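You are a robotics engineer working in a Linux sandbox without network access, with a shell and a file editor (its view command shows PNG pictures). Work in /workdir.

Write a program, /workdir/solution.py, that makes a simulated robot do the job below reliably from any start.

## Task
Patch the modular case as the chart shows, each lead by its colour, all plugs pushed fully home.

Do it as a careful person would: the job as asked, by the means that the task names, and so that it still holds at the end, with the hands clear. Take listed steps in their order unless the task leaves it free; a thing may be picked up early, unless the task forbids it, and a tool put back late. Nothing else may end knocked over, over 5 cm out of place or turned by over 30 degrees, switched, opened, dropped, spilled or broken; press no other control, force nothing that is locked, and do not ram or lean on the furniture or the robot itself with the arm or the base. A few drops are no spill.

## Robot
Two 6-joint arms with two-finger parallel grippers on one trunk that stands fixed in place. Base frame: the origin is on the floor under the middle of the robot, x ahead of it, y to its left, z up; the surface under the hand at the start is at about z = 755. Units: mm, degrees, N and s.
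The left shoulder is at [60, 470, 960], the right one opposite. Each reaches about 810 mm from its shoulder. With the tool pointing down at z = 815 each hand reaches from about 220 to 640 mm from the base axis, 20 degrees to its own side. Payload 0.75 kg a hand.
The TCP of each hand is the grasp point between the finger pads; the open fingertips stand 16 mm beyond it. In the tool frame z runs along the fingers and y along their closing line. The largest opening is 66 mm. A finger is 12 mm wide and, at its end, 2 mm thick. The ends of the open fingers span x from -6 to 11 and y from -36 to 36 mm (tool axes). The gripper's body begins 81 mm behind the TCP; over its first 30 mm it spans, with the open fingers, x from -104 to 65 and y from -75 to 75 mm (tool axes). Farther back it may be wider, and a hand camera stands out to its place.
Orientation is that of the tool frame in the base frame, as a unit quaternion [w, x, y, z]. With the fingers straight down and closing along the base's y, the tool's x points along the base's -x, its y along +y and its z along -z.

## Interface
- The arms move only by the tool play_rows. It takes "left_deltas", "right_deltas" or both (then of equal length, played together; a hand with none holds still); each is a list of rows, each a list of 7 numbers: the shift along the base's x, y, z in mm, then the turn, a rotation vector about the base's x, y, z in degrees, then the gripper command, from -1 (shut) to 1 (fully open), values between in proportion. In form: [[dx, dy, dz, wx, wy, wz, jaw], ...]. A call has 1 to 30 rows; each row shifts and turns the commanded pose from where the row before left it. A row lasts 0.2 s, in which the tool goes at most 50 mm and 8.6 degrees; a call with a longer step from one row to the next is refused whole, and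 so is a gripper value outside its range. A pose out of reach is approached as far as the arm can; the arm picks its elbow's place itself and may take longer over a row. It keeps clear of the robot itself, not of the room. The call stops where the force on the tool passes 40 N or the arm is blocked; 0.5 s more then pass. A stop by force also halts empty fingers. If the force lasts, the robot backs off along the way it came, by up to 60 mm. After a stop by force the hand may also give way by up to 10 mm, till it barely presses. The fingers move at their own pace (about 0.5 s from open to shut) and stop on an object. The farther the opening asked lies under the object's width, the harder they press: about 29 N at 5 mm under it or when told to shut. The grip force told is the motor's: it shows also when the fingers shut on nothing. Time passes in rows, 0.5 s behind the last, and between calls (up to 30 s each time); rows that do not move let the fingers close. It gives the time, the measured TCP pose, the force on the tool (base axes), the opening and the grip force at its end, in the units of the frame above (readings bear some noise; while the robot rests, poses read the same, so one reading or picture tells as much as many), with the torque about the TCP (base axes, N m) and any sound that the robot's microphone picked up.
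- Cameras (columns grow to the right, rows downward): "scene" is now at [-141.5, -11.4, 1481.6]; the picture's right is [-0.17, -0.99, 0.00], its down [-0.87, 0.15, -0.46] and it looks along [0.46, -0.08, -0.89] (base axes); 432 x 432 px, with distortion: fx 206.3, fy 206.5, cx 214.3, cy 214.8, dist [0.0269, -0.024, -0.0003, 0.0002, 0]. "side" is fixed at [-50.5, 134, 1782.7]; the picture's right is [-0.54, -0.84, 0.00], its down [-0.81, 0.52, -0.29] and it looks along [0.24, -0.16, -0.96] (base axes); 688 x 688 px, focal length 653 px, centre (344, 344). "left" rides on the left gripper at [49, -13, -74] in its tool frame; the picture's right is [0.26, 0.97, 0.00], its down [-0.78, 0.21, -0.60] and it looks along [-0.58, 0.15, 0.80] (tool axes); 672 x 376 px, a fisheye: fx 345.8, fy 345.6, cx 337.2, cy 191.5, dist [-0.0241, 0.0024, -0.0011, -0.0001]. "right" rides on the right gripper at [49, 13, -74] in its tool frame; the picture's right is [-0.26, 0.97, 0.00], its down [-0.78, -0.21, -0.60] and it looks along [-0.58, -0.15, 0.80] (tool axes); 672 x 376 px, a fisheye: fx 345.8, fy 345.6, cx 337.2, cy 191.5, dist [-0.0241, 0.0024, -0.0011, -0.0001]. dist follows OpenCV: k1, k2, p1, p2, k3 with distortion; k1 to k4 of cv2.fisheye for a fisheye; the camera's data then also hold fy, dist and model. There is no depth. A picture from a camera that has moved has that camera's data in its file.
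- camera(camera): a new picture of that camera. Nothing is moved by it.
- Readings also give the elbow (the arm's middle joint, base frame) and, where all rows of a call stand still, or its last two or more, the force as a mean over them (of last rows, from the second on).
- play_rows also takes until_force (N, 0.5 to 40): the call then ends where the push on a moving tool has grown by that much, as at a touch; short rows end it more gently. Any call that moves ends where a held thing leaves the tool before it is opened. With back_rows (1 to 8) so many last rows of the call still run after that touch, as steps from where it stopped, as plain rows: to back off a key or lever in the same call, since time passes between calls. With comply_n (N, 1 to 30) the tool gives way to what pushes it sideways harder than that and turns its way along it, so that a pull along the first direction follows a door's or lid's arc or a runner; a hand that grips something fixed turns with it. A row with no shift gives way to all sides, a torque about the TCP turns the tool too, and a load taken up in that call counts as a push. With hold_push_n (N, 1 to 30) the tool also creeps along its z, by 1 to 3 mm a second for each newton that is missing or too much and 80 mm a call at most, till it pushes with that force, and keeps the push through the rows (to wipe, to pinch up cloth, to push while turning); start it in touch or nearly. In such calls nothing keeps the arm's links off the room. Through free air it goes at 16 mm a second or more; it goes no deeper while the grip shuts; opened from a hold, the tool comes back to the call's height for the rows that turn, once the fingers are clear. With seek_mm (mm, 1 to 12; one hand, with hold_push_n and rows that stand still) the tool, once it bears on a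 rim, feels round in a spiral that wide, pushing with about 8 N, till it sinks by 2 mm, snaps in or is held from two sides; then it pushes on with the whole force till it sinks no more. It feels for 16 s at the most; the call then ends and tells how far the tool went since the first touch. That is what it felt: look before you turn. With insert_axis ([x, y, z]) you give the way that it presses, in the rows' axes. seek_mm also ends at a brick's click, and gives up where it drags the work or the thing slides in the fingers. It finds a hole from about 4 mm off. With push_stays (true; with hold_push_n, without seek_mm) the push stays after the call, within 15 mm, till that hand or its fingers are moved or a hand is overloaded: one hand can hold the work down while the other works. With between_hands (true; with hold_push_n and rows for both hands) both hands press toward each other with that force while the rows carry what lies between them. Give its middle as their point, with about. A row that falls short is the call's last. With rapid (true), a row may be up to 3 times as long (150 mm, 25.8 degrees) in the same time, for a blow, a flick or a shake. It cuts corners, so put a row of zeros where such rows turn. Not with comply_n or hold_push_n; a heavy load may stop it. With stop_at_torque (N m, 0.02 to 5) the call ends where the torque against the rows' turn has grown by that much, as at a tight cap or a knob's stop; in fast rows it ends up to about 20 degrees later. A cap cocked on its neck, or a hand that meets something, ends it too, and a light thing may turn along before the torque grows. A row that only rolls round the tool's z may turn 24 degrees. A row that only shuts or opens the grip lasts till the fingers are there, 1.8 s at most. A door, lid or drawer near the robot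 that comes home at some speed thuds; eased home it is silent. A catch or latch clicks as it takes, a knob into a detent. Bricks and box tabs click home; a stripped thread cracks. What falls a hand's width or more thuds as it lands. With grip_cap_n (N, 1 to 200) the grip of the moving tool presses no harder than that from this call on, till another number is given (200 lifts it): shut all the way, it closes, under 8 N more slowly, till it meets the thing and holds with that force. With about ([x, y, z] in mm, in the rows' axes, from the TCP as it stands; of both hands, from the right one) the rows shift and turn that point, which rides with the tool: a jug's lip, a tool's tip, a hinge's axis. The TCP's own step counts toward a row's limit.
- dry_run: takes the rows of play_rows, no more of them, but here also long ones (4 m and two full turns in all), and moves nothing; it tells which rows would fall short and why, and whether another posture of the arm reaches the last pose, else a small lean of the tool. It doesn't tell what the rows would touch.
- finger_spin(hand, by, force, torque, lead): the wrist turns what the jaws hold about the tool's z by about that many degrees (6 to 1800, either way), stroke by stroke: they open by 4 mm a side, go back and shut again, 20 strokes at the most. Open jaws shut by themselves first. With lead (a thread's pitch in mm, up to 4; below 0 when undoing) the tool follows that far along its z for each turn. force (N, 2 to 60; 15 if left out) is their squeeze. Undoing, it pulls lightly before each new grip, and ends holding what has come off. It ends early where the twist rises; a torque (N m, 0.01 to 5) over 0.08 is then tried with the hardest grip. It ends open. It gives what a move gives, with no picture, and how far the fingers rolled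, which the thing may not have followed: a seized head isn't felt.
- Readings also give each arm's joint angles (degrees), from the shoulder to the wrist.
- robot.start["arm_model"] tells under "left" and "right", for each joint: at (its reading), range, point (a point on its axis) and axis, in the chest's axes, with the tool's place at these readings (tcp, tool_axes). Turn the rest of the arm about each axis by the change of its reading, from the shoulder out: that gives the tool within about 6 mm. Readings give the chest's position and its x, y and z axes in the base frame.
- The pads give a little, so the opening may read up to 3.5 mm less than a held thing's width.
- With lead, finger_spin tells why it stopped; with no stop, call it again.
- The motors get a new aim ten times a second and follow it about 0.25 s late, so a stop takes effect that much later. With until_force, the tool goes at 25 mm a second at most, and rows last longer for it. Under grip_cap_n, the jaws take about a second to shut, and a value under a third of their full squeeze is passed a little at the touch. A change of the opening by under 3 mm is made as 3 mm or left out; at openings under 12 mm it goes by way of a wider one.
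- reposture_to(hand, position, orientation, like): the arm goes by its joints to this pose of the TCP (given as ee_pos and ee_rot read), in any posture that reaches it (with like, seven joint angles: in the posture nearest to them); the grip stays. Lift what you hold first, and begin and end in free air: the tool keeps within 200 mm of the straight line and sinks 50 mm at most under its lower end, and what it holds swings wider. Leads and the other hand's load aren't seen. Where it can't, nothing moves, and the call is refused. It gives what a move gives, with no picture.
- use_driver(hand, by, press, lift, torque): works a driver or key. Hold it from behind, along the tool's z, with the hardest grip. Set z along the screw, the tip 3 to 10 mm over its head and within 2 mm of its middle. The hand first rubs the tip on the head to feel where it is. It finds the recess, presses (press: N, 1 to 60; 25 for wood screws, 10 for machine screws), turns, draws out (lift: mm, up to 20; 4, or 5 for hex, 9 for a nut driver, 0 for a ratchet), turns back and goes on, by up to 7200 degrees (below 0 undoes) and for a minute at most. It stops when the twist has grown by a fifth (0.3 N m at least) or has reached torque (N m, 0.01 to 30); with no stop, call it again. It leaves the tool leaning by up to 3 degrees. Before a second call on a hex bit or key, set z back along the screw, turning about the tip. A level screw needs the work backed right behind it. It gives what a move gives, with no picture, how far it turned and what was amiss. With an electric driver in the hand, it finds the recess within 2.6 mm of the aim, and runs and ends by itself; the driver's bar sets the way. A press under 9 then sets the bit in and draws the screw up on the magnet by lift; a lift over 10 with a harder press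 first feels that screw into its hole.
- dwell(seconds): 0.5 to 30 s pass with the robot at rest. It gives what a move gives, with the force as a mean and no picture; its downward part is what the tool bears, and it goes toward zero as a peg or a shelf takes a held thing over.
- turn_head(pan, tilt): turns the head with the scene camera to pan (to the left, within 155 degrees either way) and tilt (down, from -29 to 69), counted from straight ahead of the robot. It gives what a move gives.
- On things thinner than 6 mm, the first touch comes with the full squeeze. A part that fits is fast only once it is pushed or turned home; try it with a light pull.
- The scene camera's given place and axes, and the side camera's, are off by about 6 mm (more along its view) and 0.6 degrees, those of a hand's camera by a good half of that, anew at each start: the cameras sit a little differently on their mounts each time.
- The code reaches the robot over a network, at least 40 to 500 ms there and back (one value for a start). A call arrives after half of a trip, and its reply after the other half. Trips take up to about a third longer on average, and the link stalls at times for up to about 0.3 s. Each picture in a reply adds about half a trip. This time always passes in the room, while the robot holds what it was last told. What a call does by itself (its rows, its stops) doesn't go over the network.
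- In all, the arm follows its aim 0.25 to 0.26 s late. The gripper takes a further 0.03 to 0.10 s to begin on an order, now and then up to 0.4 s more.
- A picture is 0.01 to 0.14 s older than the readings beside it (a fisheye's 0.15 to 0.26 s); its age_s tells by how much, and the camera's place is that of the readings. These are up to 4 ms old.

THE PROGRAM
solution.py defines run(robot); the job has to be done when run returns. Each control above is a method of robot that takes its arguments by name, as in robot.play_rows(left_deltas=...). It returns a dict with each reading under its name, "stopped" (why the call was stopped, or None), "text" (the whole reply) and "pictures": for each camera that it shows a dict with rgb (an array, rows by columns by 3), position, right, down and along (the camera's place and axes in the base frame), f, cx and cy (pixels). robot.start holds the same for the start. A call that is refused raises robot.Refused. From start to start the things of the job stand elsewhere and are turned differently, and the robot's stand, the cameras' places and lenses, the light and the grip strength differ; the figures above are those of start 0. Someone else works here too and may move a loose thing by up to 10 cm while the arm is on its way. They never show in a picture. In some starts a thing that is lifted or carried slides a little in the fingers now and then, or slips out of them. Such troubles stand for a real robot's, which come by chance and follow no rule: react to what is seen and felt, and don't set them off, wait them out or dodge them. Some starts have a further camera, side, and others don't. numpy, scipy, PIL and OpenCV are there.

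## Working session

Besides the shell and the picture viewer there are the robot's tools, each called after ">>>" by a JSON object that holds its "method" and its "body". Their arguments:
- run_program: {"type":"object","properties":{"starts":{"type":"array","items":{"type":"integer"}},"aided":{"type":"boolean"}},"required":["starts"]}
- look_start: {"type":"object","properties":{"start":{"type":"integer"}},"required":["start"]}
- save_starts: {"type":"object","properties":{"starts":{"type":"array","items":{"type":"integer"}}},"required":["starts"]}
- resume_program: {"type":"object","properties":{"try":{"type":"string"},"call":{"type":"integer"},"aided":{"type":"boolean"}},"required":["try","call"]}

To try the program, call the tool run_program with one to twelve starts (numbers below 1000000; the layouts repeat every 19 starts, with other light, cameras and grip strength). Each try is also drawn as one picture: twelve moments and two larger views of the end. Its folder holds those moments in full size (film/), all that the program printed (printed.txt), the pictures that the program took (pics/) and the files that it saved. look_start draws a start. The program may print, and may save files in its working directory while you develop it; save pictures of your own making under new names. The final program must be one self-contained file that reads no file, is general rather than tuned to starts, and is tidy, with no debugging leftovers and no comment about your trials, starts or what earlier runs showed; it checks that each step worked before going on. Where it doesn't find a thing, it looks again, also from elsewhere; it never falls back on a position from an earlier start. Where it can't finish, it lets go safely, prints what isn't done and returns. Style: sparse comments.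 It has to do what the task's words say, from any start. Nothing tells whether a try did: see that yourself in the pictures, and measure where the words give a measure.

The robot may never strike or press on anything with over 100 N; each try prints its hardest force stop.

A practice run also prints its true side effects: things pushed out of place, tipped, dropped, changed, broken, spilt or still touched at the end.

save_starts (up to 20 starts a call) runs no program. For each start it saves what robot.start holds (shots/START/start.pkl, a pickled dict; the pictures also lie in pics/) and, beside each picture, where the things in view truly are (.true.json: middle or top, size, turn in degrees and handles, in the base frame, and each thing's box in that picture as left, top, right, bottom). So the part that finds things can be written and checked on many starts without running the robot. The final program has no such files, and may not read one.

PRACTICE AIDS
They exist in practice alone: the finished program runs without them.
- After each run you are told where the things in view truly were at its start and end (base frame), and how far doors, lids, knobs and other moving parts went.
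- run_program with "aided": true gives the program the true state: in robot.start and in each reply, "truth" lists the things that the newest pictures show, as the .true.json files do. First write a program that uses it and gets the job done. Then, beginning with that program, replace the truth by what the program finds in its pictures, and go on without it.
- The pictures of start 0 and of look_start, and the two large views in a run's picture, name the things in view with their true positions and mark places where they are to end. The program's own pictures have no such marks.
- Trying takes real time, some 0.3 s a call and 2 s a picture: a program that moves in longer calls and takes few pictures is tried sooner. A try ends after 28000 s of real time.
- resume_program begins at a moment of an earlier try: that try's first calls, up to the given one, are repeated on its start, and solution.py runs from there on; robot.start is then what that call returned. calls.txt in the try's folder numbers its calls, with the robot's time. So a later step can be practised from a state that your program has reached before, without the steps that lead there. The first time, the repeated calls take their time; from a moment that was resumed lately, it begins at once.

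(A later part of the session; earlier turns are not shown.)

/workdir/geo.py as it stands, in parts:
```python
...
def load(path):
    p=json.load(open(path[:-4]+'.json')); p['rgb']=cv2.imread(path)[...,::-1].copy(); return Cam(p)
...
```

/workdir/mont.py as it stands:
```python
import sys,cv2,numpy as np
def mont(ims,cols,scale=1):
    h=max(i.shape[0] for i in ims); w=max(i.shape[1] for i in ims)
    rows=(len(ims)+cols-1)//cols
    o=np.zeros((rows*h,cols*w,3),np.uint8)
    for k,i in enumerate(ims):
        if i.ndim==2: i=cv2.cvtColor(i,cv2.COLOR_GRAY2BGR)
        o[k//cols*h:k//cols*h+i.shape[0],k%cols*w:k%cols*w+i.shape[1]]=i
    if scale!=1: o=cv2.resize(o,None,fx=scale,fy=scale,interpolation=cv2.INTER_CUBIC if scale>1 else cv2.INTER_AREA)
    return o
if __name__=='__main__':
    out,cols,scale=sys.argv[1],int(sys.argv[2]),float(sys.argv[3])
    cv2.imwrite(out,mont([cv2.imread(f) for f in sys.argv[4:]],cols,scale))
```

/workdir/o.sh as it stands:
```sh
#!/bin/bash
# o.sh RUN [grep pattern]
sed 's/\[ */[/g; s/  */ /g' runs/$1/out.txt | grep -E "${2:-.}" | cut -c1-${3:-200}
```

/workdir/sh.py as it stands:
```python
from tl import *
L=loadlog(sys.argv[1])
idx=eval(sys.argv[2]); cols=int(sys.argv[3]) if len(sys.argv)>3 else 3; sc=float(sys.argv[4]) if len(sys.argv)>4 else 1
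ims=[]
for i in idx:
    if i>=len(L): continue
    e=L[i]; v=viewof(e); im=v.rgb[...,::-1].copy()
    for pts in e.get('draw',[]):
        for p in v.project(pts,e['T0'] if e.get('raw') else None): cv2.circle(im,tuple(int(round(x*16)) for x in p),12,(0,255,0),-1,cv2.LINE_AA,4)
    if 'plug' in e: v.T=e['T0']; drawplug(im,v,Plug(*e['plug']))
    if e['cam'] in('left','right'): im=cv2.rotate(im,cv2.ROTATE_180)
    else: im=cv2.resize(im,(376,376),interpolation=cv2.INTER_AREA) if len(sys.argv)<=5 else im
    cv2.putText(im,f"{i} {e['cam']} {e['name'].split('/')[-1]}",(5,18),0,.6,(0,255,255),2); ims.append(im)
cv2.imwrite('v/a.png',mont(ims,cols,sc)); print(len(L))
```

```bash
cd /workdir && for s in 10 3 8; do echo "== $s"; ./o.sh 016_start$s "calibrated|state|push|enter|standing|insert|>>|lead|drift|held|there" 175 | tail -n 42; done
```

```text
== 10
#30 t=36 p8 calibrated right 9 0 9 [0.3 0.1 -0.1 -1.1 -1.2 -0.7] [0.6 0.2 0.2 0.1 0.1 0.4]
#61 t=79 p18 calibrated left 9 4 18 [0.3 0.2 0.1 -1.9 -0.3 -1.6] [0.1 0.2 0.2 0.1 0.1 0.3]
#65 t=92 p19 state orange [] []
#80 t=109 p22 held l 0.59 n1 slant 63.7 c=[1.9 -0. 13.6] tip=[42.3 -0.2 33.5] (alone 0.59 63.7 0.0) w=12.5 | T z=801 err=[0.1 3.2 -3.8] tilt 88.4/90 dir 2.0
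#80 t=109 p22 state orange ['l'] []
#86 t=118 p23 held l 0.65 n1 slant 28.4 c=[1.8 -0. 12.1] tip=[23.2 0.4 51.7] (alone 0.65 28.4 0.0) w=12.5 | T z=821 err=[0.6 2.4 -1.2] tilt 26.9/27 dir 0.7
 >>#88 ['left hand out of reach, approached as far as the arm can: row 13 (row 13: joint 5 at its end (1 is at the shoulder); short by 9.0 mm and 1.0 degrees)']
#116 t=157 p34 there [0.66 c=[150.4 10.3 904.3] ax=[-0.03, 0.06, -1.0]] | T z=896 err=[1.1 -1.1 -1.7] tilt 4.0/3 [2.6 13. 14.5] 1.0
#120 t=164 p35 held r 0.67 n1 slant 25.5 c=[1.3 0.2 14.1] tip=[20.7 1.3 54.7] (alone 0.67 25.5 0.0) w=12.8 | T z=945 err=[0.9 -0.5 -1.5] tilt 1.5/2 dir 0.5
#121 t=164 p36 held l 0.65 n2 slant 28.6 c=[1.7 0. 12.3] tip=[23.2 0.2 51.8] (alone 0.66 29.3 0.3) w=12.5 | T z=941 err=[2. 0.8 0.6] tilt 2.3/2 dir 0.5
#121 t=164 p36 state orange ['l', 'r'] []
#121 t=164 p36 insert left orange (0, 3) -70 19.434370950811285 True
#125 t=172 p37 held l 0.64 n3 slant 28.9 c=[1.4 0.1 12.6] tip=[23.2 0.3 52. ] (alone 0.65 30.0 0.8) w=12.5 | T z=868 err=[1.7 1.8 -0.9] tilt 0.4/0 dir 0.4
#125 t=172 p37 drift 15 [0.3 0. -0.4]
#128 t=175 p38 held l 0.65 n3 slant 29.7 c=[0.9 0.3 13.4] tip=[23.2 0.2 52.5] (alone 0.66 29.7 0.3) w=12.5 | T z=852 err=[2.4 1.2 -1.2] tilt 0.6/0 dir 2.2
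#128 t=175 p38 drift 16 [0.1 0.4 -0.4]
#133 t=179 p39 held l 0.64 n3 slant 29.9 c=[0.7 0.4 13.9] tip=[23.1 0.3 52.9] (alone 0.65 28.5 0.8) w=12.5 | T z=840 err=[2.7 1.2 -1.8] tilt 0.1/1 dir 1.8
#133 t=179 p39 entered 3.1944896532561415
#134 t=181 p39 push 6 2.0 [0.2 0.6 -6.8] [1.9 -3.1 5. ] 
#135 t=182 p39 push 10 2.0 [0.1 0.5 -10.3] [-3.2 3.4 3.1] 
#136 t=183 p39 push 13 2.0 [0.1 0.3 -10.9] [-3.7 3. 5.7] 
#137 t=184 p39 push 14 5.0 [0.8 -0.5 -13.4] [-2.6 3.8 8. ] 
#138 t=185 p39 push 16 5.0 [0.6 -0.7 -14.3] [-7.4 7.4 7.5] 
#139 t=186 p39 push 17 8.0 [0.5 -0.5 -16.5] [0.4 -1.8 12. ] 
#140 t=187 p39 push 20 8.0 [0.8 -0.6 -18.1] [8.4 -10.1 16. ] 
#141 t=188 p39 push 21 11.0 [0.7 -0.6 -18.7] [-0.2 -1.1 16.1] 
#142 t=189 p39 push 22 14.0 [0.7 -0.7 -19.1] [9.2 -9.7 22.6] 
#143 t=190 p39 push 22 17.0 [0.7 -0.7 -19.8] [5.5 -7.3 24.2] 
#144 t=191 p39 push 23 20.0 [0.9 -0.9 -20.8] [9.7 -12.4 27.9] 
#145 t=193 p39 push 24 23.0 [-2.6 6.9 -39.1] [-0.3 0. 27. ] 
 >>#146 ['stopped in row 2 (left hand): the force on the tool passed its limit at 63 N (the readings are from after the stop); the commanded pose is now the measured one']
orange lead: the robot stopped: stopped in row 2 (left hand): the force on the tool passed its limit at 63 N (the readings are from after the stop); the commanded pose is now 
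 >>#147 ['stopped in row 3 (left hand): the force on the tool passed its limit at 40 N (the readings are from after the stop); the commanded pose is now the measured one']
== 3
#27 t=32 p7 calibrated right 8 0 8 [0.2 0.4 -0.3 -1.6 -0.1 0.5] [0.7 0.2 0.2 0.1 0.2 0.4]
#58 t=75 p17 calibrated left 9 2 17 [0.2 0. -0.3 -0.3 0.4 1.6] [0.1 0.2 0.2 0.1 0.1 0.3]
#62 t=88 p18 state orange [] []
#77 t=106 p21 held l 0.64 n1 slant 65.6 c=[1.8 -0.1 12.3] tip=[42.8 -0.1 30.9] (alone 0.64 65.6 0.0) w=12.6 | T z=806 err=[0.1 -0.2 1.3] tilt 90.8/90 dir 1.0
#77 t=106 p21 state orange ['l'] []
#83 t=114 p22 held l 0.68 n1 slant 25.1 c=[-0.3 0.1 13.1] tip=[18.8 0.9 53.9] (alone 0.68 25.1 0.0) w=12.6 | T z=826 err=[-1. -0.6 0.4] tilt 25.3/25 dir 1.9
#105 t=145 p29 there [0.66 c=[134.4 0.7 906.4] ax=[0.0, 0.06, -1.0]] | T z=894 err=[-0.5 -2.7 2.4] tilt 3.2/3 [1.6 -13.4 16. ] -1.0
orange lead: the fingers missed the plug
#110 t=155 p29 state orange ['l'] []
#127 t=173 p34 there [0.67 c=[133.4 6.2 922.6] ax=[-0.01, 0.05, -1.0]] | T z=911 err=[-0.7 -1.2 1.6] tilt 3.1/3 [1.3 -12.8 18. ] -1.0
#131 t=180 p35 held r 0.67 n1 slant 24.0 c=[-2.9 0.5 16.3] tip=[15.4 2.8 57.3] (alone 0.67 24.0 0.0) w=12.1 | T z=941 err=[-0.5 -2. 1.4] tilt 3.9/4 dir 0.4
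#132 t=180 p36 held l 0.66 n2 slant 25.2 c=[-0.3 0.2 13.2] tip=[18.9 0.9 53.9] (alone 0.65 25.6 0.2) w=12.6 | T z=939 err=[-0.2 -0.7 0.2] tilt 1.4/1 dir 0.6
#132 t=180 p36 state orange ['l', 'r'] []
#132 t=180 p36 insert right orange (0, 7) 90 19.0 True
#136 t=187 p37 held r 0.64 n2 slant 24.6 c=[-3.4 0.3 17.2] tip=[15.3 2.7 58.1] (alone 0.64 25.3 0.8) w=12.1 | T z=869 err=[-0.2 -0.8 -0. ] tilt 0.5/1 dir 1.6
#136 t=187 p37 drift 14 [-0. -0.1 0.7]
#139 t=190 p38 held r 0.63 n3 slant 24.9 c=[-3.7 0.2 17.7] tip=[15.3 2.5 58.5] (alone 0.63 25.9 0.5) w=12.1 | T z=851 err=[0.1 -0.1 -0.8] tilt 0.5/0 dir 0.5
#139 t=190 p38 drift 11 [0.1 -0.1 0.7]
#148 t=198 p39 held r 0.62 n1 slant 23.2 c=[-3.6 0.3 17.2] tip=[14.1 2.2 58.5] (alone 0.62 23.2 0.0) w=12.1 | T z=837 err=[-0.4 -0.6 -0.2] tilt 1.9/1 dir 1.0
#148 t=198 p39 entered 5.1402238584405495
 >>#149 ['stopped in row 2 (right hand): the held thing left the tool; the commanded pose is now the measured one']
orange lead: the robot stopped: stopped in row 2 (right hand): the held thing left the tool; the commanded pose is now the measured one
#153 t=207 p39 state orange ['l'] []
 >>#155 ['stopped in row 5 (left hand): the force on the tool passed its limit at 40 N (the readings are from after the stop); the commanded pose is now the measured one']
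orange lead: the robot stopped: stopped in row 5 (left hand): the force on the tool passed its limit at 40 N (the readings are from after the stop); the commanded pose is now 
#159 t=216 p39 state orange ['l'] []
 >>#161 ['stopped in row 4 (left hand): the force on the tool passed its limit at 40 N (the readings are from after the stop); the commanded pose is now the measured one']
orange lead: the robot stopped: stopped in row 4 (left hand): the force on the tool passed its limit at 40 N (the readings are from after the stop); the commanded pose is now 
== 8
#126 t=164 p36 drift 15 [-0.4 0.3 -0.2]
#135 t=172 p37 held l 0.64 n3 slant 23.7 c=[1. 0.6 12.4] tip=[19.1 0.4 53.6] (alone 0.66 26.2 1.3) w=12.6 | T z=840 err=[-1.7 -0.3 -0.2] tilt 0.1/1 dir 1.6
#135 t=172 p37 entered 2.5588612012774092
#138 t=174 p38 held l 0.64 n3 slant 24.2 c=[0.9 0.7 12.6] tip=[19.4 0.3 53.6] (alone 0.65 24.2 0.2) w=12.6 | T z=847 err=[-1.9 -0.1 -0.3] tilt 0.8/0 dir 2.1
#138 t=174 p38 drift 13 [-0.4 0. -0.3]
#147 t=182 p39 held l 0.64 n3 slant 24.6 c=[0.9 0.7 12.6] tip=[19.7 0.4 53.5] (alone 0.67 25.3 0.4) w=12.6 | T z=840 err=[-1. -0.2 -0.8] tilt 0.2/1
#147 t=182 p39 entered 3.3079277559302227
#148 t=183 p39 push 6 2.0 [0.4 -1. -5.8] [0.6 -3.2 -2.2] 
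#149 t=184 p39 push 9 2.0 [0.8 -0.9 -5.8] [3.9 -14.5 -0.2] 
#150 t=185 p39 push 9 5.0 [0.5 -0.2 -9.5] [4.5 -18.5 0.7] 
#151 t=186 p39 push 13 5.0 [0.5 -0.2 -13.1] [0.9 -1.8 10.7] 
#152 t=187 p39 push 16 5.0 [0.4 -0.2 -16. ] [2.5 -4.8 11.3] 
#153 t=188 p39 push 19 5.0 [0.5 -0.3 -18.5] [3.3 -7.1 11.7] 
#154 t=189 p39 push 22 5.0 [0.7 -1. -19.4] [3.8 -10.1 14.4] 
#155 t=190 p39 push 22 8.0 [0.7 -1.2 -20.4] [2.6 -4.5 16.2] 
#156 t=191 p39 push 23 11.0 [0.9 -1.6 -21.1] [4.2 -10.9 21.6] 
#157 t=192 p39 push 24 14.0 [0.5 -1.4 -21.2] [-1.3 9.9 18.6] 
 >>#158 ["left hand out of reach, approached as far as the arm can: row 2 (row 2: the arm would meet the robot's body; short by 6.0 mm and 1.0 degrees)"]
#158 t=193 p39 push 24 17.0 [0.5 -1.4 -21.2] [2.8 -7.6 21.8] 
 >>#159 ["left hand out of reach, approached as far as the arm can: row 1 (row 1: the arm would meet the robot's body; short by 46.0 mm and 5.0 degrees)"]
#159 t=194 p39 push 24 20.0 [0.5 -1.4 -21.2] [3.4 -7.2 20.8] 
 >>#160 ["left hand out of reach, approached as far as the arm can: row 1 (row 1: the arm would meet the robot's body; short by 26.0 mm and 3.0 degrees)"]
#160 t=194 p39 push 24 23.0 [0.5 -1.4 -21.2] [4. -8. 20.9] 
 >>#161 ["left hand out of reach, approached as far as the arm can: row 1 (row 1: the arm would meet the robot's body; short by 27.0 mm and 3.0 degrees)"]
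#161 t=195 p39 push 24 26.0 [0.5 -1.4 -21.2] [3.5 -7.7 21.1] 
 >>#162 ["left hand out of reach, approached as far as the arm can: row 1 (row 1: the arm would meet the robot's body; short by 31.0 mm and 3.0 degrees)"]
#162 t=196 p39 push 24 29.0 [0.5 -1.4 -21.2] [3.8 -6.9 21.7] 
 >>#163 ["left hand out of reach, approached as far as the arm can: row 1 (row 1: the arm would meet the robot's body; short by 29.0 mm and 3.0 degrees)"]
#163 t=197 p39 push 22 28 [0.5 -1.4 -21.2] [3.6 -8.4 21.5] 
 >>#164 ["left hand out of reach, approached as far as the arm can: row 1 (row 1: the arm would meet the robot's body; short by 10.0 mm and 1.0 degrees)"]
#164 t=197 p39 push 21 0 [0.5 -1.4 -21.2] [3.3 -8. 21.6] 
#166 t=198 p40 held l 0.55 n1 slant 27.9 c=[-0.1 1. 13.8] tip=[20.9 0.5 53.6] (alone 0.55 27.9 0.0) w=12.6 | T z=822 err=[-1.2 -0.7 -1.5] tilt 2.8/1 dir 5.2
 >>#167 ['stopped in row 1 (left hand): the force on the tool passed its limit at 41 N (the readings are from after the stop); the commanded pose is now the measured one']
orange lead: the robot stopped: stopped in row 1 (left hand): the force on the tool passed its limit at 41 N (the readings are from after the stop); the commanded pose is now 
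#171 t=209 p40 state orange ['r'] []
 >>#173 ['heard: thud', 'stopped in row 12 (right hand): the held thing left the tool; the commanded pose is now the measured one']
orange lead: the robot stopped: stopped in row 12 (right hand): the held thing left the tool; the commanded pose is now the measured one
#179 t=224 p40 state orange [] []
orange lead: the lead was not found
#193 t=251 p42 state orange [] []
orange lead: the lead was not found
SETBACK the lead was not found
```

```bash
cd /workdir && ls runs/016_start10/film runs/016_start10/pics | tail -22 | tr '\n' ' '; python3 - <<'E'
from tl import *
C=pickle.load(open('runs/016_start10/calls.pkl','rb'))
for n,name,kw,L in C[139:148]: print(n,name,L.get('left_ee_pos'),L.get('left_gripper_width'),L.get('left_grasp_force'),L.get('left_ft_force'),L.get('left_moment'))
for s in (0,7,12,8,3):
    C=pickle.load(open(f'runs/016_start{s}/calls.pkl','rb')); print(s,max(L.get('left_grasp_force',0) for *_,L in C),max(L.get('right_grasp_force',0) for *_,L in C))
C=pickle.load(open('runs/016_start3/calls.pkl','rb'))
for n,name,kw,L in C[143:152]: print(n,name,L.get('right_ee_pos'),L.get('right_gripper_width'),L.get('right_grasp_force'),L.get('right_ft_force'))
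E
python3 sh.py 016_start3 "[29,34,35,39]" 2 0.9
```

```text
123_right.json 123_right.png 126_right.json 126_right.png 129_right.json 129_right.png 132_right.json 132_right.png 137_right.json 137_right.png 142_right.json 142_right.png 143_left.json 143_left.png 147_left.json 147_left.png 151_left.json 151_left.png 156_left.json 156_left.png 173_scene.json 173_scene.png 140 play_rows [422.2, -35.3, 849.3] 12.8 27.1 [8.4, -10.1, 16.0] [0.09, 0.25, -0.07]
141 play_rows [422.2, -35.1, 848.7] 12.8 27.0 [-0.2, -1.1, 16.1] [-0.18, -0.29, 0.06]
142 play_rows [422.1, -35.2, 848.3] 12.8 27.2 [9.2, -9.7, 22.6] [0.12, 0.21, -0.13]
143 play_rows [422.1, -35.2, 847.6] 12.8 27.3 [5.5, -7.3, 24.2] [-0.12, 0.16, -0.11]
144 play_rows [422.1, -35.4, 846.5] 12.8 26.9 [9.7, -12.4, 27.9] [0.15, 0.1, -0.2]
145 play_rows [420.0, -29.2, 828.4] 11.3 26.9 [-0.3, 0.0, 27.0] [-0.35, -0.51, 0.14]
146 play_rows [420.1, -29.1, 828.7] 11.3 27.1 [-7.0, 7.5, -1.0] [-0.26, -0.15, 0.12]
147 play_rows [419.8, -25.5, 828.6] 0.0 21.3 [2.5, 0.1, 3.4] [0.34, 0.22, -0.1]
148 camera None None None None None
0 29.8 29.6
7 33.6 34.0
12 0.2 0.2
8 33.7 33.7
3 33.5 33.5
144 play_rows [337.0, -202.1, 869.4] 12.1 32.5 [-3.1, -2.9, 1.6]
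145 play_rows [337.5, -203.3, 868.7] 12.1 33.0 [-3.4, -4.4, 1.6]
146 play_rows [337.4, -202.5, 863.1] 12.1 32.6 [2.4, 2.2, 5.2]
147 dwell [337.4, -202.5, 863.1] 12.1 33.2 [2.2, 1.9, 5.4]
148 camera None None None None
149 play_rows [333.8, -204.3, 857.5] 0.0 24.7 [-2.7, -1.6, -1.5]
150 play_rows [333.8, -204.3, 857.5] 0.0 25.1 [-2.6, -2.0, -1.4]
151 play_rows [334.4, -203.7, 857.8] 26.0 0.1 [-2.4, -1.0, -1.6]
152 play_rows [334.5, -203.1, 947.0] 26.0 0.1 [-2.1, 0.4, -8.1]
41
```

View /workdir/runs/016_start10/film.png

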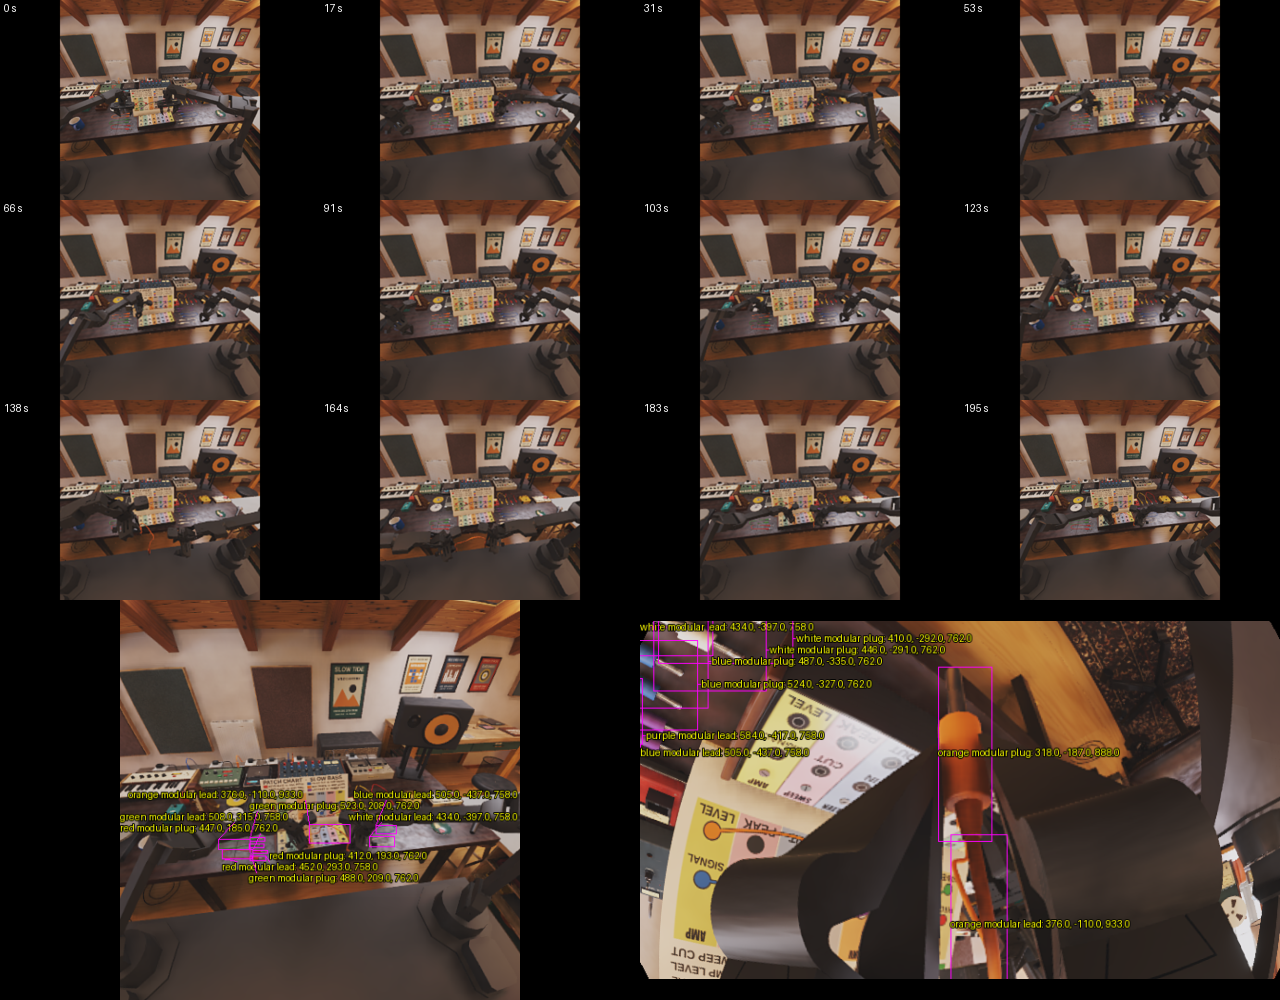

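View /workdir/v/a.png

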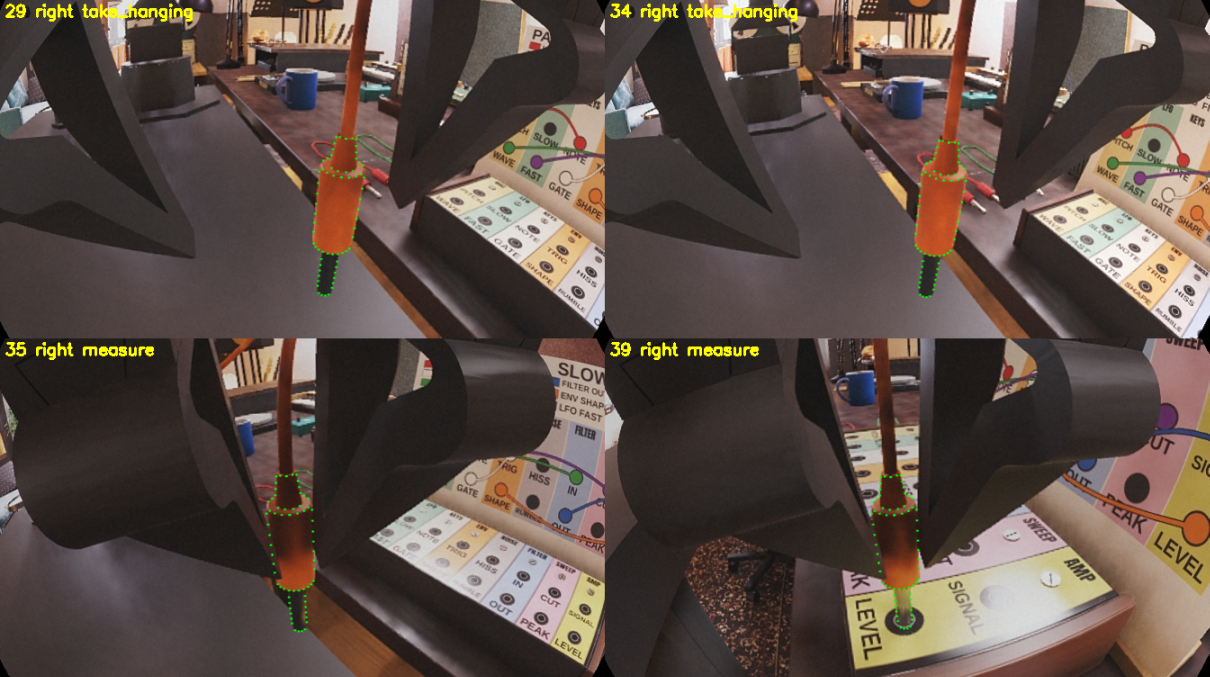

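```bash
cd /workdir && ./o.sh 016_start0 "state|enter|standing|insert|>>|lead|there" 150 | tail -n +16; ./o.sh 016_start0 "." 150 | tail -n 22;  echo == 7; ./o.sh 016_start7 "calibrated|state|enter|standing|insert|>>|lead|there|held" 150 | cut -c1-130; ./o.sh 016_start12 "." 150 | head -6
```

```text
#223 t=283 p53 there [0.64 c=[151.5 -8.7 904.2] ax=[-0.01, -0.05, -1.0]] | T z=895 err=[3.4 0.8 -0.8] tilt 3.1/3 [0.6 -12.2 18.1] -1.0
#228 t=289 p55 state white ['r', 'l'] []
#228 t=289 p55 insert right white (1, 3) 80 16.689834161619864 True
#241 t=304 p58 entered 8.257628845222598
 >>#253 ['heard: snap']
#261 t=325 p60 standing [0.33 c=[332.8 -30.9 822. ] ax=[0.01, 0.01, -1.0]] | T z=812 err=[3.8 -0.8 0. ] tilt 0.7/0 dir 0.7 [0.1 0.4 -29.8]
#263 t=329 p60 state white ['l'] [(1, 3)]
#263 t=329 p60 insert left white (0, 2) -70 20.0 True
#277 t=343 p63 entered 4.902608201052772
 >>#285 ['heard: snap']
#293 t=360 p65 standing [0.30 c=[290.2 9.6 822.2] ax=[0.01, -0.01, -1.0]] | T z=812 err=[3.3 -0.5 0.2] tilt 0.7/1 dir 1.4 [0.2 -0.5 -30.6]
#295 t=364 p65 state blue [] []
#310 t=381 p68 state blue ['r'] []
#345 t=426 p79 there [0.71 c=[129.4 -6.6 902.3] ax=[0.0, -0.03, -1.0]] | T z=894 err=[3.4 -1. -1.7] tilt 1.9/3 [3.5 12.2 17.6] 1.0
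#350 t=432 p81 state blue ['r', 'l'] []
#350 t=432 p81 insert right blue (1, 7) 80 15.93083934973166 True
#362 t=446 p84 entered 5.906659389062611
 >>#372 ['heard: snap']
#380 t=465 p86 standing [0.54 c=[331.6 -191. 821.2] ax=[-0.01, 0.01, -1.0]] | T z=812 err=[2.5 -0.9 -0.8] tilt 0.8/0 dir 0.8 [-0.8 0.1 -30.5]
#382 t=469 p86 state blue ['l'] [(1, 7)]
#382 t=469 p86 insert left blue (0, 5) -70 20.0 True
#394 t=481 p89 entered 5.15610131636754
 >>#400 ['heard: snap']
#408 t=496 p91 standing [0.55 c=[290.5 -110.8 820.6] ax=[-0.01, 0.03, -1.0]] | T z=812 err=[3.4 -0.6 -1.4] tilt 1.7/1 dir 1.7 [-0.5 1.1 -31.4]
#410 t=501 p91 state green [] []
#425 t=518 p94 state green ['l'] []
#453 t=557 p102 there [0.65 c=[135.9 8. 897.9] ax=[-0.0, 0.04, -1.0]] | T z=887 err=[4.9 1.4 0.9] tilt 2.4/3 [1.4 -13.2 16.3] -1.0
#458 t=563 p104 state green ['l', 'r'] []
#458 t=563 p104 insert right green (1, 5) 120 16.536248216365834 True
#472 t=579 p107 entered 3.6693981832177087
 >>#485 ['stopped in row 2 (right hand): the force on the tool passed its limit at 40 N (the readings are from after the stop); the commanded pose is 
green lead: the robot stopped: stopped in row 2 (right hand): the force on the tool passed its limit at 40 N (the readings are from after the stop); t
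#487 t=597 p107 state green ['l', 'r'] []
#487 t=597 p107 insert right green (1, 5) 110 18.0 True
#499 t=609 p110 entered 0.42416833400795895
#511 t=619 p112 entered 3.4195544560619737
 >>#523 ['stopped in row 2 (right hand): the force on the tool passed its limit at 42 N (the readings are from after the stop); the commanded pose is 
green lead: the robot stopped: stopped in row 2 (right hand): the force on the tool passed its limit at 42 N (the readings are from after the stop); t
#525 t=636 p112 state green ['l', 'r'] []
#525 t=636 p112 insert right green (1, 5) 90 11.472751890202858 True
#537 t=650 p115 entered -3.725983623424895
#547 t=659 p117 entered -3.944418054238895
#556 t=668 p119 entered 6.190570519536777
green lead: the plug is not seen in the fingers
#571 t=685 p120 state green ['l', 'r'] []
#571 t=685 p120 insert right green (1, 5) 10 7.550358960751389 True
green lead: the plug is not seen in the fingers
#554 t=667 p118 lower -6 [0.9 1.1 -4.1] [-3.4 -2.5 7.8] [1. 1. -1. 1. 1. -1.]
#556 t=668 p119 held r 0.39 n1 slant 62.2 c=[0.9 -1.1 22.6] tip=[40.7 -1.3 43.6] (alone 0.39 62.2 0.0) w=12.7 | T z=853 err=[5.2 16.8 -16.9] tilt 4.5/
#556 t=668 p119 entered 6.190570519536777
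#557 t=670 p119 push 9 2.0 [-0.4 -0. -12. ] [8.5 5. -9.2] 
#558 t=671 p119 push 15 2.0 [-0.5 -0.9 -16.6] [1.9 2.4 6.7] 
#559 t=672 p119 push 20 2.0 [-0.3 -1.2 -19.8] [4.1 0.2 7.3] 
#560 t=672 p119 push 23 2.0 [-0.8 -0.3 -23.7] [-5.5 -4.5 8.7] 
#561 t=674 p119 push 27 2.0 [0.4 -0.4 -26.3] [4.6 0.8 7. ] 
#562 t=674 p119 push 29 2.0 [0. -0.7 -29. ] [-4.4 -5.6 9.8] 
#563 t=676 p119 push 32 2.0 [0.1 -0.7 -31.2] [-3.5 -2.7 10.5] 
#564 t=676 p119 push 34 2.0 [-0.3 -1. -33.9] [-3.9 -4.5 10.4] 
#565 t=677 p119 push 37 2.0 [-0.1 -0.2 -36.7] [-5.8 -5. 11.8] 
#566 t=678 p119 push 38 7.0 [0.7 0.3 -37.4] [6.3 -2. 21.5] 
#567 t=679 p119 push 37 0 [0.9 0.2 -36.4] [7.4 2.5 -8.1] 
#569 t=680 p120 held r 0.34 n2 slant 67.0 c=[-0.3 -1. 20.4] tip=[41.1 -1.1 37.9] (alone 0.43 63.3 5.0) w=12.7 | T z=825 err=[5.2 13.2 -16.6] tilt 4.9/
green lead: the plug is not seen in the fingers
#571 t=685 p120 state green ['l', 'r'] []
#571 t=685 p120 insert right green (1, 5) 10 7.550358960751389 True
#573 t=694 p120 lower 25 [-1.4 -1.3 25.3] [-0.4 3. 4.5] [1. 1. 1. -1. -1. 1.]
#575 t=695 p121 held r 0.35 n1 slant 29.2 c=[-12. -0.9 4.6] tip=[10. -2. 43.8] (alone 0.35 29.2 0.0) w=12.7 | T z=886 err=[15.6 0.3 2.6] tilt 33.1/109
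green lead: the plug is not seen in the fingers
SETBACK the plug is not seen in the fingers
== 7
#30 t=41 p8 calibrated right 9 0 9 [0.6 0.1 0.1 -3. -0. -3.4] [0.7 0.2 0.2 0.1 0.2 0.4]
#58 t=86 p17 calibrated left 8 5 17 [0.5 0.2 -0.3 -0.6 -0.5 0.6] [0.1 0.2 0.3 0.1 0.2 0.3]
#62 t=101 p18 state orange [] []
#77 t=121 p21 held l 0.56 n1 slant 64.6 c=[0.7 -0.1 12.5] tip=[41.4 0.2 31.8] (alone 0.56 64.6 0.0) w=12.4 | T z=803 err=[0.9 -2. 
#77 t=121 p21 state orange ['l'] []
#83 t=130 p22 held l 0.67 n1 slant 31.8 c=[0.3 -0.2 11.9] tip=[24.1 0.1 50.1] (alone 0.67 31.8 0.0) w=12.4 | T z=799 err=[-0.7 -1.
 >>#85 ['left hand out of reach, approached as far as the arm can: row 12 (row 12: joint 5 at its end (1 is at the shoulder); shor
#113 t=177 p33 there [0.66 c=[150.1 8.8 909. ] ax=[-0.03, 0.06, -1.0]] | T z=899 err=[-3.3 -3.6 0. ] tilt 3.8/3 [1.9 12.9 14.5] 1.
#117 t=184 p34 held r 0.66 n1 slant 24.4 c=[-0.5 0.5 14.3] tip=[18.1 1.3 55.3] (alone 0.66 24.4 0.0) w=12.6 | T z=947 err=[-2.5 -2
#118 t=184 p35 held l 0.66 n2 slant 32.3 c=[0.2 -0.2 12.2] tip=[24.2 0.1 50.2] (alone 0.65 33.0 0.3) w=12.4 | T z=944 err=[-1.3 -1
#118 t=184 p35 state orange ['l', 'r'] []
#118 t=184 p35 insert left orange (0, 2) -70 18.531014283271247 False
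#122 t=193 p36 held l 0.64 n3 slant 33.0 c=[-0.3 -0. 12.9] tip=[24.2 0.2 50.6] (alone 0.63 33.7 0.2) w=12.4 | T z=865 err=[-1.4 -1
#125 t=196 p37 held l 0.64 n3 slant 33.6 c=[-0.6 0. 13.3] tip=[24.3 0.1 50.8] (alone 0.64 33.8 0.1) w=12.4 | T z=854 err=[-1.4 -1.
#130 t=202 p38 held l 0.63 n3 slant 34.1 c=[-0.9 0.1 13.7] tip=[24.4 0.1 51. ] (alone 0.65 35.4 0.5) w=12.4 | T z=837 err=[-0.7 -2
#130 t=202 p38 entered 6.210321299897828
#136 t=209 p39 held l 0.59 n3 slant 34.6 c=[-1.1 0.1 14. ] tip=[24.4 0.3 51.1] (alone 0.57 35.9 0.5) w=12.6 | T z=829 err=[-0.4 -2
#140 t=216 p40 standing [0.60 c=[283.3 -152.6 835.8] ax=[0.0, -0.01, -1.0]] | T z=829 err=[-0.7 -2.6 -3.2] tilt 0.4/1 dir 1.4 [0.6
#142 t=222 p40 state orange ['r'] [(0, 2)]
#142 t=222 p40 insert right orange (0, 3) 90 18.855492381492468 True
#146 t=228 p41 held r 0.59 n2 slant 24.3 c=[-0.6 0.5 14.5] tip=[17.9 1.1 55.5] (alone 0.56 23.9 0.5) w=12.6 | T z=869 err=[-1.7 -1
#149 t=231 p42 held r 0.57 n3 slant 24.6 c=[-0.8 0.4 14.7] tip=[18. 1. 55.6] (alone 0.55 25.6 0.7) w=12.6 | T z=852 err=[-1.9 -1.8
#155 t=238 p43 held r 0.54 n3 slant 23.3 c=[-0.8 0.5 14.3] tip=[17. 0.8 55.6] (alone 0.58 23.0 0.5) w=12.6 | T z=836 err=[-2.3 -1.
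#155 t=238 p43 entered 5.826627975849192
 >>#163 ['heard: snap']
#167 t=252 p44 held r 0.50 n1 slant 45.6 c=[-4.9 -0.2 22.4] tip=[27.2 0.2 53.8] (alone 0.50 45.6 0.0) w=12.6 | T z=812 err=[-1.7 1
#171 t=258 p45 standing [0.51 c=[282.9 -191.6 820.1] ax=[0.01, 0.01, -1.0]] | T z=812 err=[-2. -1.5 -1.9] tilt 0.8/0 [0.6 0.7 -30.
#173 t=263 p45 state orange [] [(0, 2), (0, 3)]
#177 t=269 p46 standing [0.47 c=[282.4 -152.6 838.4] ax=[0.02, 0.06, -1.0]] | T z=829 err=[-1.4 -2. -0.6] tilt 3.5/1 dir 5.3 [-0.1
#185 t=280 p47 held r 0.52 n1 slant 25.9 c=[0.3 0.4 14.2] tip=[19.9 0.6 54.7] (alone 0.52 25.9 0.0) w=12.6 | T z=926 err=[-1.6 -1.
#185 t=280 p47 state orange ['r'] [(0, 3)]
#185 t=280 p47 insert right orange (0, 7) 70 20.0 True
#189 t=287 p48 held r 0.52 n2 slant 25.8 c=[0.1 0.3 14.4] tip=[19.7 0.6 54.9] (alone 0.57 25.9 0.7) w=12.6 | T z=865 err=[-0.5 -1.
#192 t=290 p49 held r 0.53 n3 slant 26.1 c=[-0.3 0.3 15. ] tip=[19.6 0.6 55.4] (alone 0.57 26.8 0.6) w=12.6 | T z=852 err=[-0.8 -0
#197 t=296 p50 held r 0.55 n1 slant 31.2 c=[-1.7 0.2 13.8] tip=[21.6 1.1 52.3] (alone 0.55 31.2 0.0) w=12.6 | T z=842 err=[-0.8 -0
#197 t=296 p50 entered 0.9331856568460353
#200 t=300 p51 held r 0.53 n2 slant 31.1 c=[-1.8 0.2 13.9] tip=[21.5 0.7 52.5] (alone 0.55 31.0 0.4) w=12.6 | T z=857 err=[-0.3 -0
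#207 t=308 p52 held r 0.56 n1 slant 35.2 c=[-4.3 0.2 12.3] tip=[21.6 0.5 49. ] (alone 0.56 35.2 0.0) w=12.4 | T z=842 err=[-0.4 -0
#207 t=308 p52 entered 1.0479383290909254
#210 t=311 p53 held r 0.53 n2 slant 34.5 c=[-4.2 0.2 11.7] tip=[21.3 0.4 48.8] (alone 0.56 34.8 0.5) w=12.4 | T z=853 err=[-0.2 -0
#218 t=320 p54 held r 0.55 n1 slant 38.7 c=[-4.9 0.3 10.4] tip=[23.2 0.7 45.5] (alone 0.55 38.7 0.0) w=12.4 | T z=842 err=[-0.4 -1
#218 t=320 p54 entered 0.056095753062095355
#221 t=323 p55 held r 0.53 n2 slant 38.9 c=[-5.1 0.3 10.7] tip=[23.2 0.5 45.8] (alone 0.54 39.4 0.4) w=12.4 | T z=854 err=[-0.8 -1
#230 t=332 p56 held r 0.54 n1 slant 45.2 c=[-6.7 0.2 10.5] tip=[25.2 1.3 42.2] (alone 0.54 45.2 0.0) w=12.6 | T z=842 err=[-0.9 -1
#230 t=332 p56 entered 0.3769365719342659
#233 t=336 p57 held r 0.51 n2 slant 45.2 c=[-6.7 0.2 10.4] tip=[25.2 1.3 42.2] (alone 0.49 45.2 0.2) w=12.6 | T z=855 err=[-0.7 -0
#242 t=346 p58 held r 0.54 n1 slant 49.1 c=[-8.6 -0.1 9.6] tip=[25.3 2.3 39. ] (alone 0.54 49.1 0.0) w=12.8 | T z=842 err=[-1.1 -1
#242 t=346 p58 entered 0.22681973971282332
#245 t=349 p59 held r 0.52 n2 slant 48.3 c=[-8.5 -0. 9.3] tip=[25. 2. 39.2] (alone 0.53 47.7 0.8) w=12.6 | T z=855 err=[-0.7 -0.8 
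#252 t=357 p60 held r 0.49 n1 slant 55.3 c=[-9.9 -0.3 10.3] tip=[27. 2.7 35.8] (alone 0.49 55.3 0.0) w=12.8 | T z=842 err=[-0.9 -0
#252 t=357 p60 entered 0.326014924562287
orange lead: the pin did not go into its jack
#256 t=364 p60 state orange ['r'] [(0, 3)]
#256 t=364 p60 insert right orange (1, 1) 20 6.264862748974451 False
#260 t=371 p61 held r 0.47 n2 slant 56.2 c=[-10.1 -0.4 10.7] tip=[27.2 2.5 35.7] (alone 0.47 56.2 0.3) w=12.6 | T z=867 err=[-0.1 
#263 t=375 p62 held r 0.47 n3 slant 55.6 c=[-10.1 -0.2 10.6] tip=[27. 2.3 35.9] (alone 0.49 55.6 0.2) w=12.6 | T z=851 err=[0.3 -1
#270 t=383 p63 held r 0.43 n1 slant 58.9 c=[-10. 0.2 9.6] tip=[28.5 1.1 32.8] (alone 0.43 58.9 0.0) w=12.6 | T z=842 err=[-1.1 -1.
#270 t=383 p63 entered -0.9054005116898907
#273 t=386 p64 held r 0.43 n2 slant 59.7 c=[-10.5 0.1 10.9] tip=[28.4 1. 33.6] (alone 0.44 59.5 0.3) w=12.6 | T z=854 err=[0.1 -1.
#280 t=394 p65 held r 0.42 n1 slant 60.8 c=[-9.8 0.4 8.7] tip=[29.5 0.8 30.6] (alone 0.42 60.8 0.0) w=12.6 | T z=842 err=[-2.1 -2.
#280 t=394 p65 entered -0.8767109980188934
#283 t=397 p66 held r 0.44 n2 slant 61.3 c=[-10.1 0.4 9.5] tip=[29.3 0.8 31.1] (alone 0.47 61.4 0.2) w=12.6 | T z=852 err=[-1.8 -1
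#292 t=407 p67 held r 0.43 n3 slant 61.6 c=[-10.3 0.4 9.8] tip=[29.3 0.8 31.1] (alone 0.43 62.5 0.4) w=12.6 | T z=842 err=[-1.3 -2
#292 t=407 p67 entered -0.7827336367544149
#295 t=411 p68 held r 0.44 n3 slant 62.2 c=[-10.5 0.4 10.4] tip=[29.3 0.7 31.3] (alone 0.45 62.7 0.2) w=12.6 | T z=853 err=[-1.3 -
#304 t=420 p69 held r 0.45 n1 slant 66.7 c=[-11.2 0.4 11. ] tip=[30.2 0.2 28.8] (alone 0.45 66.7 0.0) w=12.6 | T z=842 err=[-0.7 -
#304 t=420 p69 entered -1.1569331792560433
#307 t=424 p70 held r 0.42 n2 slant 66.8 c=[-11.2 0.4 11.1] tip=[30.2 0.2 28.9] (alone 0.40 63.3 1.3) w=12.6 | T z=845 err=[-0.6 -
#315 t=432 p71 held r 0.43 n1 slant 67.8 c=[-10.6 0.7 9. ] tip=[31.1 0.3 26.1] (alone 0.43 67.8 0.0) w=12.6 | T z=842 err=[-3.1 -2
#315 t=432 p71 entered -1.380942545484686
#318 t=436 p72 held r 0.41 n2 slant 68.0 c=[-10.7 0.7 9.2] tip=[31.1 0.3 26.1] (alone 0.41 68.3 0.1) w=12.6 | T z=852 err=[-3.8 -2
#325 t=444 p73 held r 0.44 n1 slant 72.8 c=[-11.5 0.7 11.3] tip=[31.5 0.1 24.6] (alone 0.44 72.8 0.0) w=12.6 | T z=842 err=[-1.7 -
#325 t=444 p73 entered -1.1571703230454204
orange lead: the pin did not go into its jack
#329 t=451 p73 state orange ['r'] [(0, 3)]
#329 t=451 p73 insert right orange (1, 2) 10 -12.232427897492926 False
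#333 t=456 p74 held r 0.42 n2 slant 74.5 c=[-11.9 0.4 12.4] tip=[31.5 0.1 24.5] (alone 0.44 75.1 0.1) w=12.6 | T z=865 err=[-1.2 -
#336 t=459 p75 held r 0.43 n3 slant 75.0 c=[-11.9 0.4 12.6] tip=[31.5 0.1 24.3] (alone 0.47 76.4 1.5) w=12.6 | T z=851 err=[-0.5 -
#342 t=466 p76 held r 0.43 n3 slant 76.1 c=[-12. 0.5 12.8] tip=[31.7 0. 23.6] (alone 0.46 78.9 2.5) w=12.6 | T z=842 err=[-0.4 -1.
#342 t=466 p76 entered -1.1585004083335662
#345 t=470 p77 held r 0.43 n3 slant 77.3 c=[-12.1 0.6 13.2] tip=[31.8 -0. 23.1] (alone 0.43 78.0 0.4) w=12.6 | T z=853 err=[-0.8 -
#350 t=475 p78 held r 0.44 n1 slant 82.4 c=[-12.3 0.6 14. ] tip=[32.3 -0.3 19.9] (alone 0.44 82.4 0.0) w=12.6 | T z=842 err=[-0.9 
#350 t=475 p78 entered -1.3018880685848444
#353 t=479 p79 held r 0.43 n2 slant 82.7 c=[-12.3 0.5 14. ] tip=[32.3 -0.3 19.8] (alone 0.41 82.9 0.2) w=12.6 | T z=850 err=[-0.7 
#359 t=485 p80 held r 0.39 n1 slant 67.5 c=[-7.8 -0.1 10.6] tip=[33.8 -0.3 27.8] (alone 0.39 67.5 0.0) w=12.6 | T z=842 err=[-1.9 
#359 t=485 p80 entered 1.0018122792462236
#362 t=489 p81 held r 0.42 n1 slant 65.7 c=[-10.8 -0.3 13.6] tip=[30.2 -1.3 32. ] (alone 0.42 65.7 0.0) w=12.6 | T z=857 err=[1.2 
#371 t=498 p82 held r 0.36 n1 slant 65.5 c=[-12.5 -0.2 16.9] tip=[28.4 -2.3 35.6] (alone 0.36 65.5 0.0) w=12.6 | T z=840 err=[4.6 
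#371 t=498 p82 entered 2.7492673169126647
#374 t=502 p83 held r 0.36 n2 slant 66.8 c=[-12.4 -0.2 16.9] tip=[28.9 -2.1 34.6] (alone 0.38 48.4 9.7) w=12.6 | T z=856 err=[4.5 
orange lead: the plug is not seen in the fingers
#378 t=509 p83 state orange ['r'] [(0, 3)]
#378 t=509 p83 insert right orange (0, 7) 120 3.7938476774931686 True
 >>#379 ['right hand out of reach, approached as far as the arm can: row 7 (row 7: joint 4, 6 at its end (1 is at the shoulder); s
 >>#380 ["right hand out of reach, approached as far as the arm can: row 2 (row 2: the arm can't take that pose from this posture;
#382 t=514 p84 held r 0.36 n2 slant 68.2 c=[-12.7 -0. 17.3] tip=[29.1 -1.1 34. ] (alone 0.40 69.3 1.0) w=12.6 | T z=941 err=[2.5 0
orange lead: the plug is not seen in the fingers
#30 t=46 p8 calibrated left 9 2 9 [-0.1 0.1 -0.2 -2.3 1.4 -1.7] [0.6 0.2 0.2 0.1 0.1 0.4]
#61 t=100 p18 calibrated right 9 1 18 [1.6 0.2 0.5 -3.2 -1.8 -4.4] [0.1 0.2 0.2 0.1 0.1 0.3]
{'green': [(0, 0), (1, 5)], 'purple': [(0, 1), (1, 6)], 'white': [(0, 2), (1, 3)], 'orange': [(0, 3), (0, 7)], 'blue': [(0, 5), (1, 7)], 'red': [(1, 0
{'red': [0.59, 0.58], 'orange': [0.51, 0.51], 'yellow': [], 'green': [0.57, 0.56], 'blue': [0.56, 0.55], 'purple': [0.56, 0.5], 'white': [0.66, 0.65]}
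#65 t=114 p19 state orange [] []
orange lead: the plug is no longer where it was seen
```

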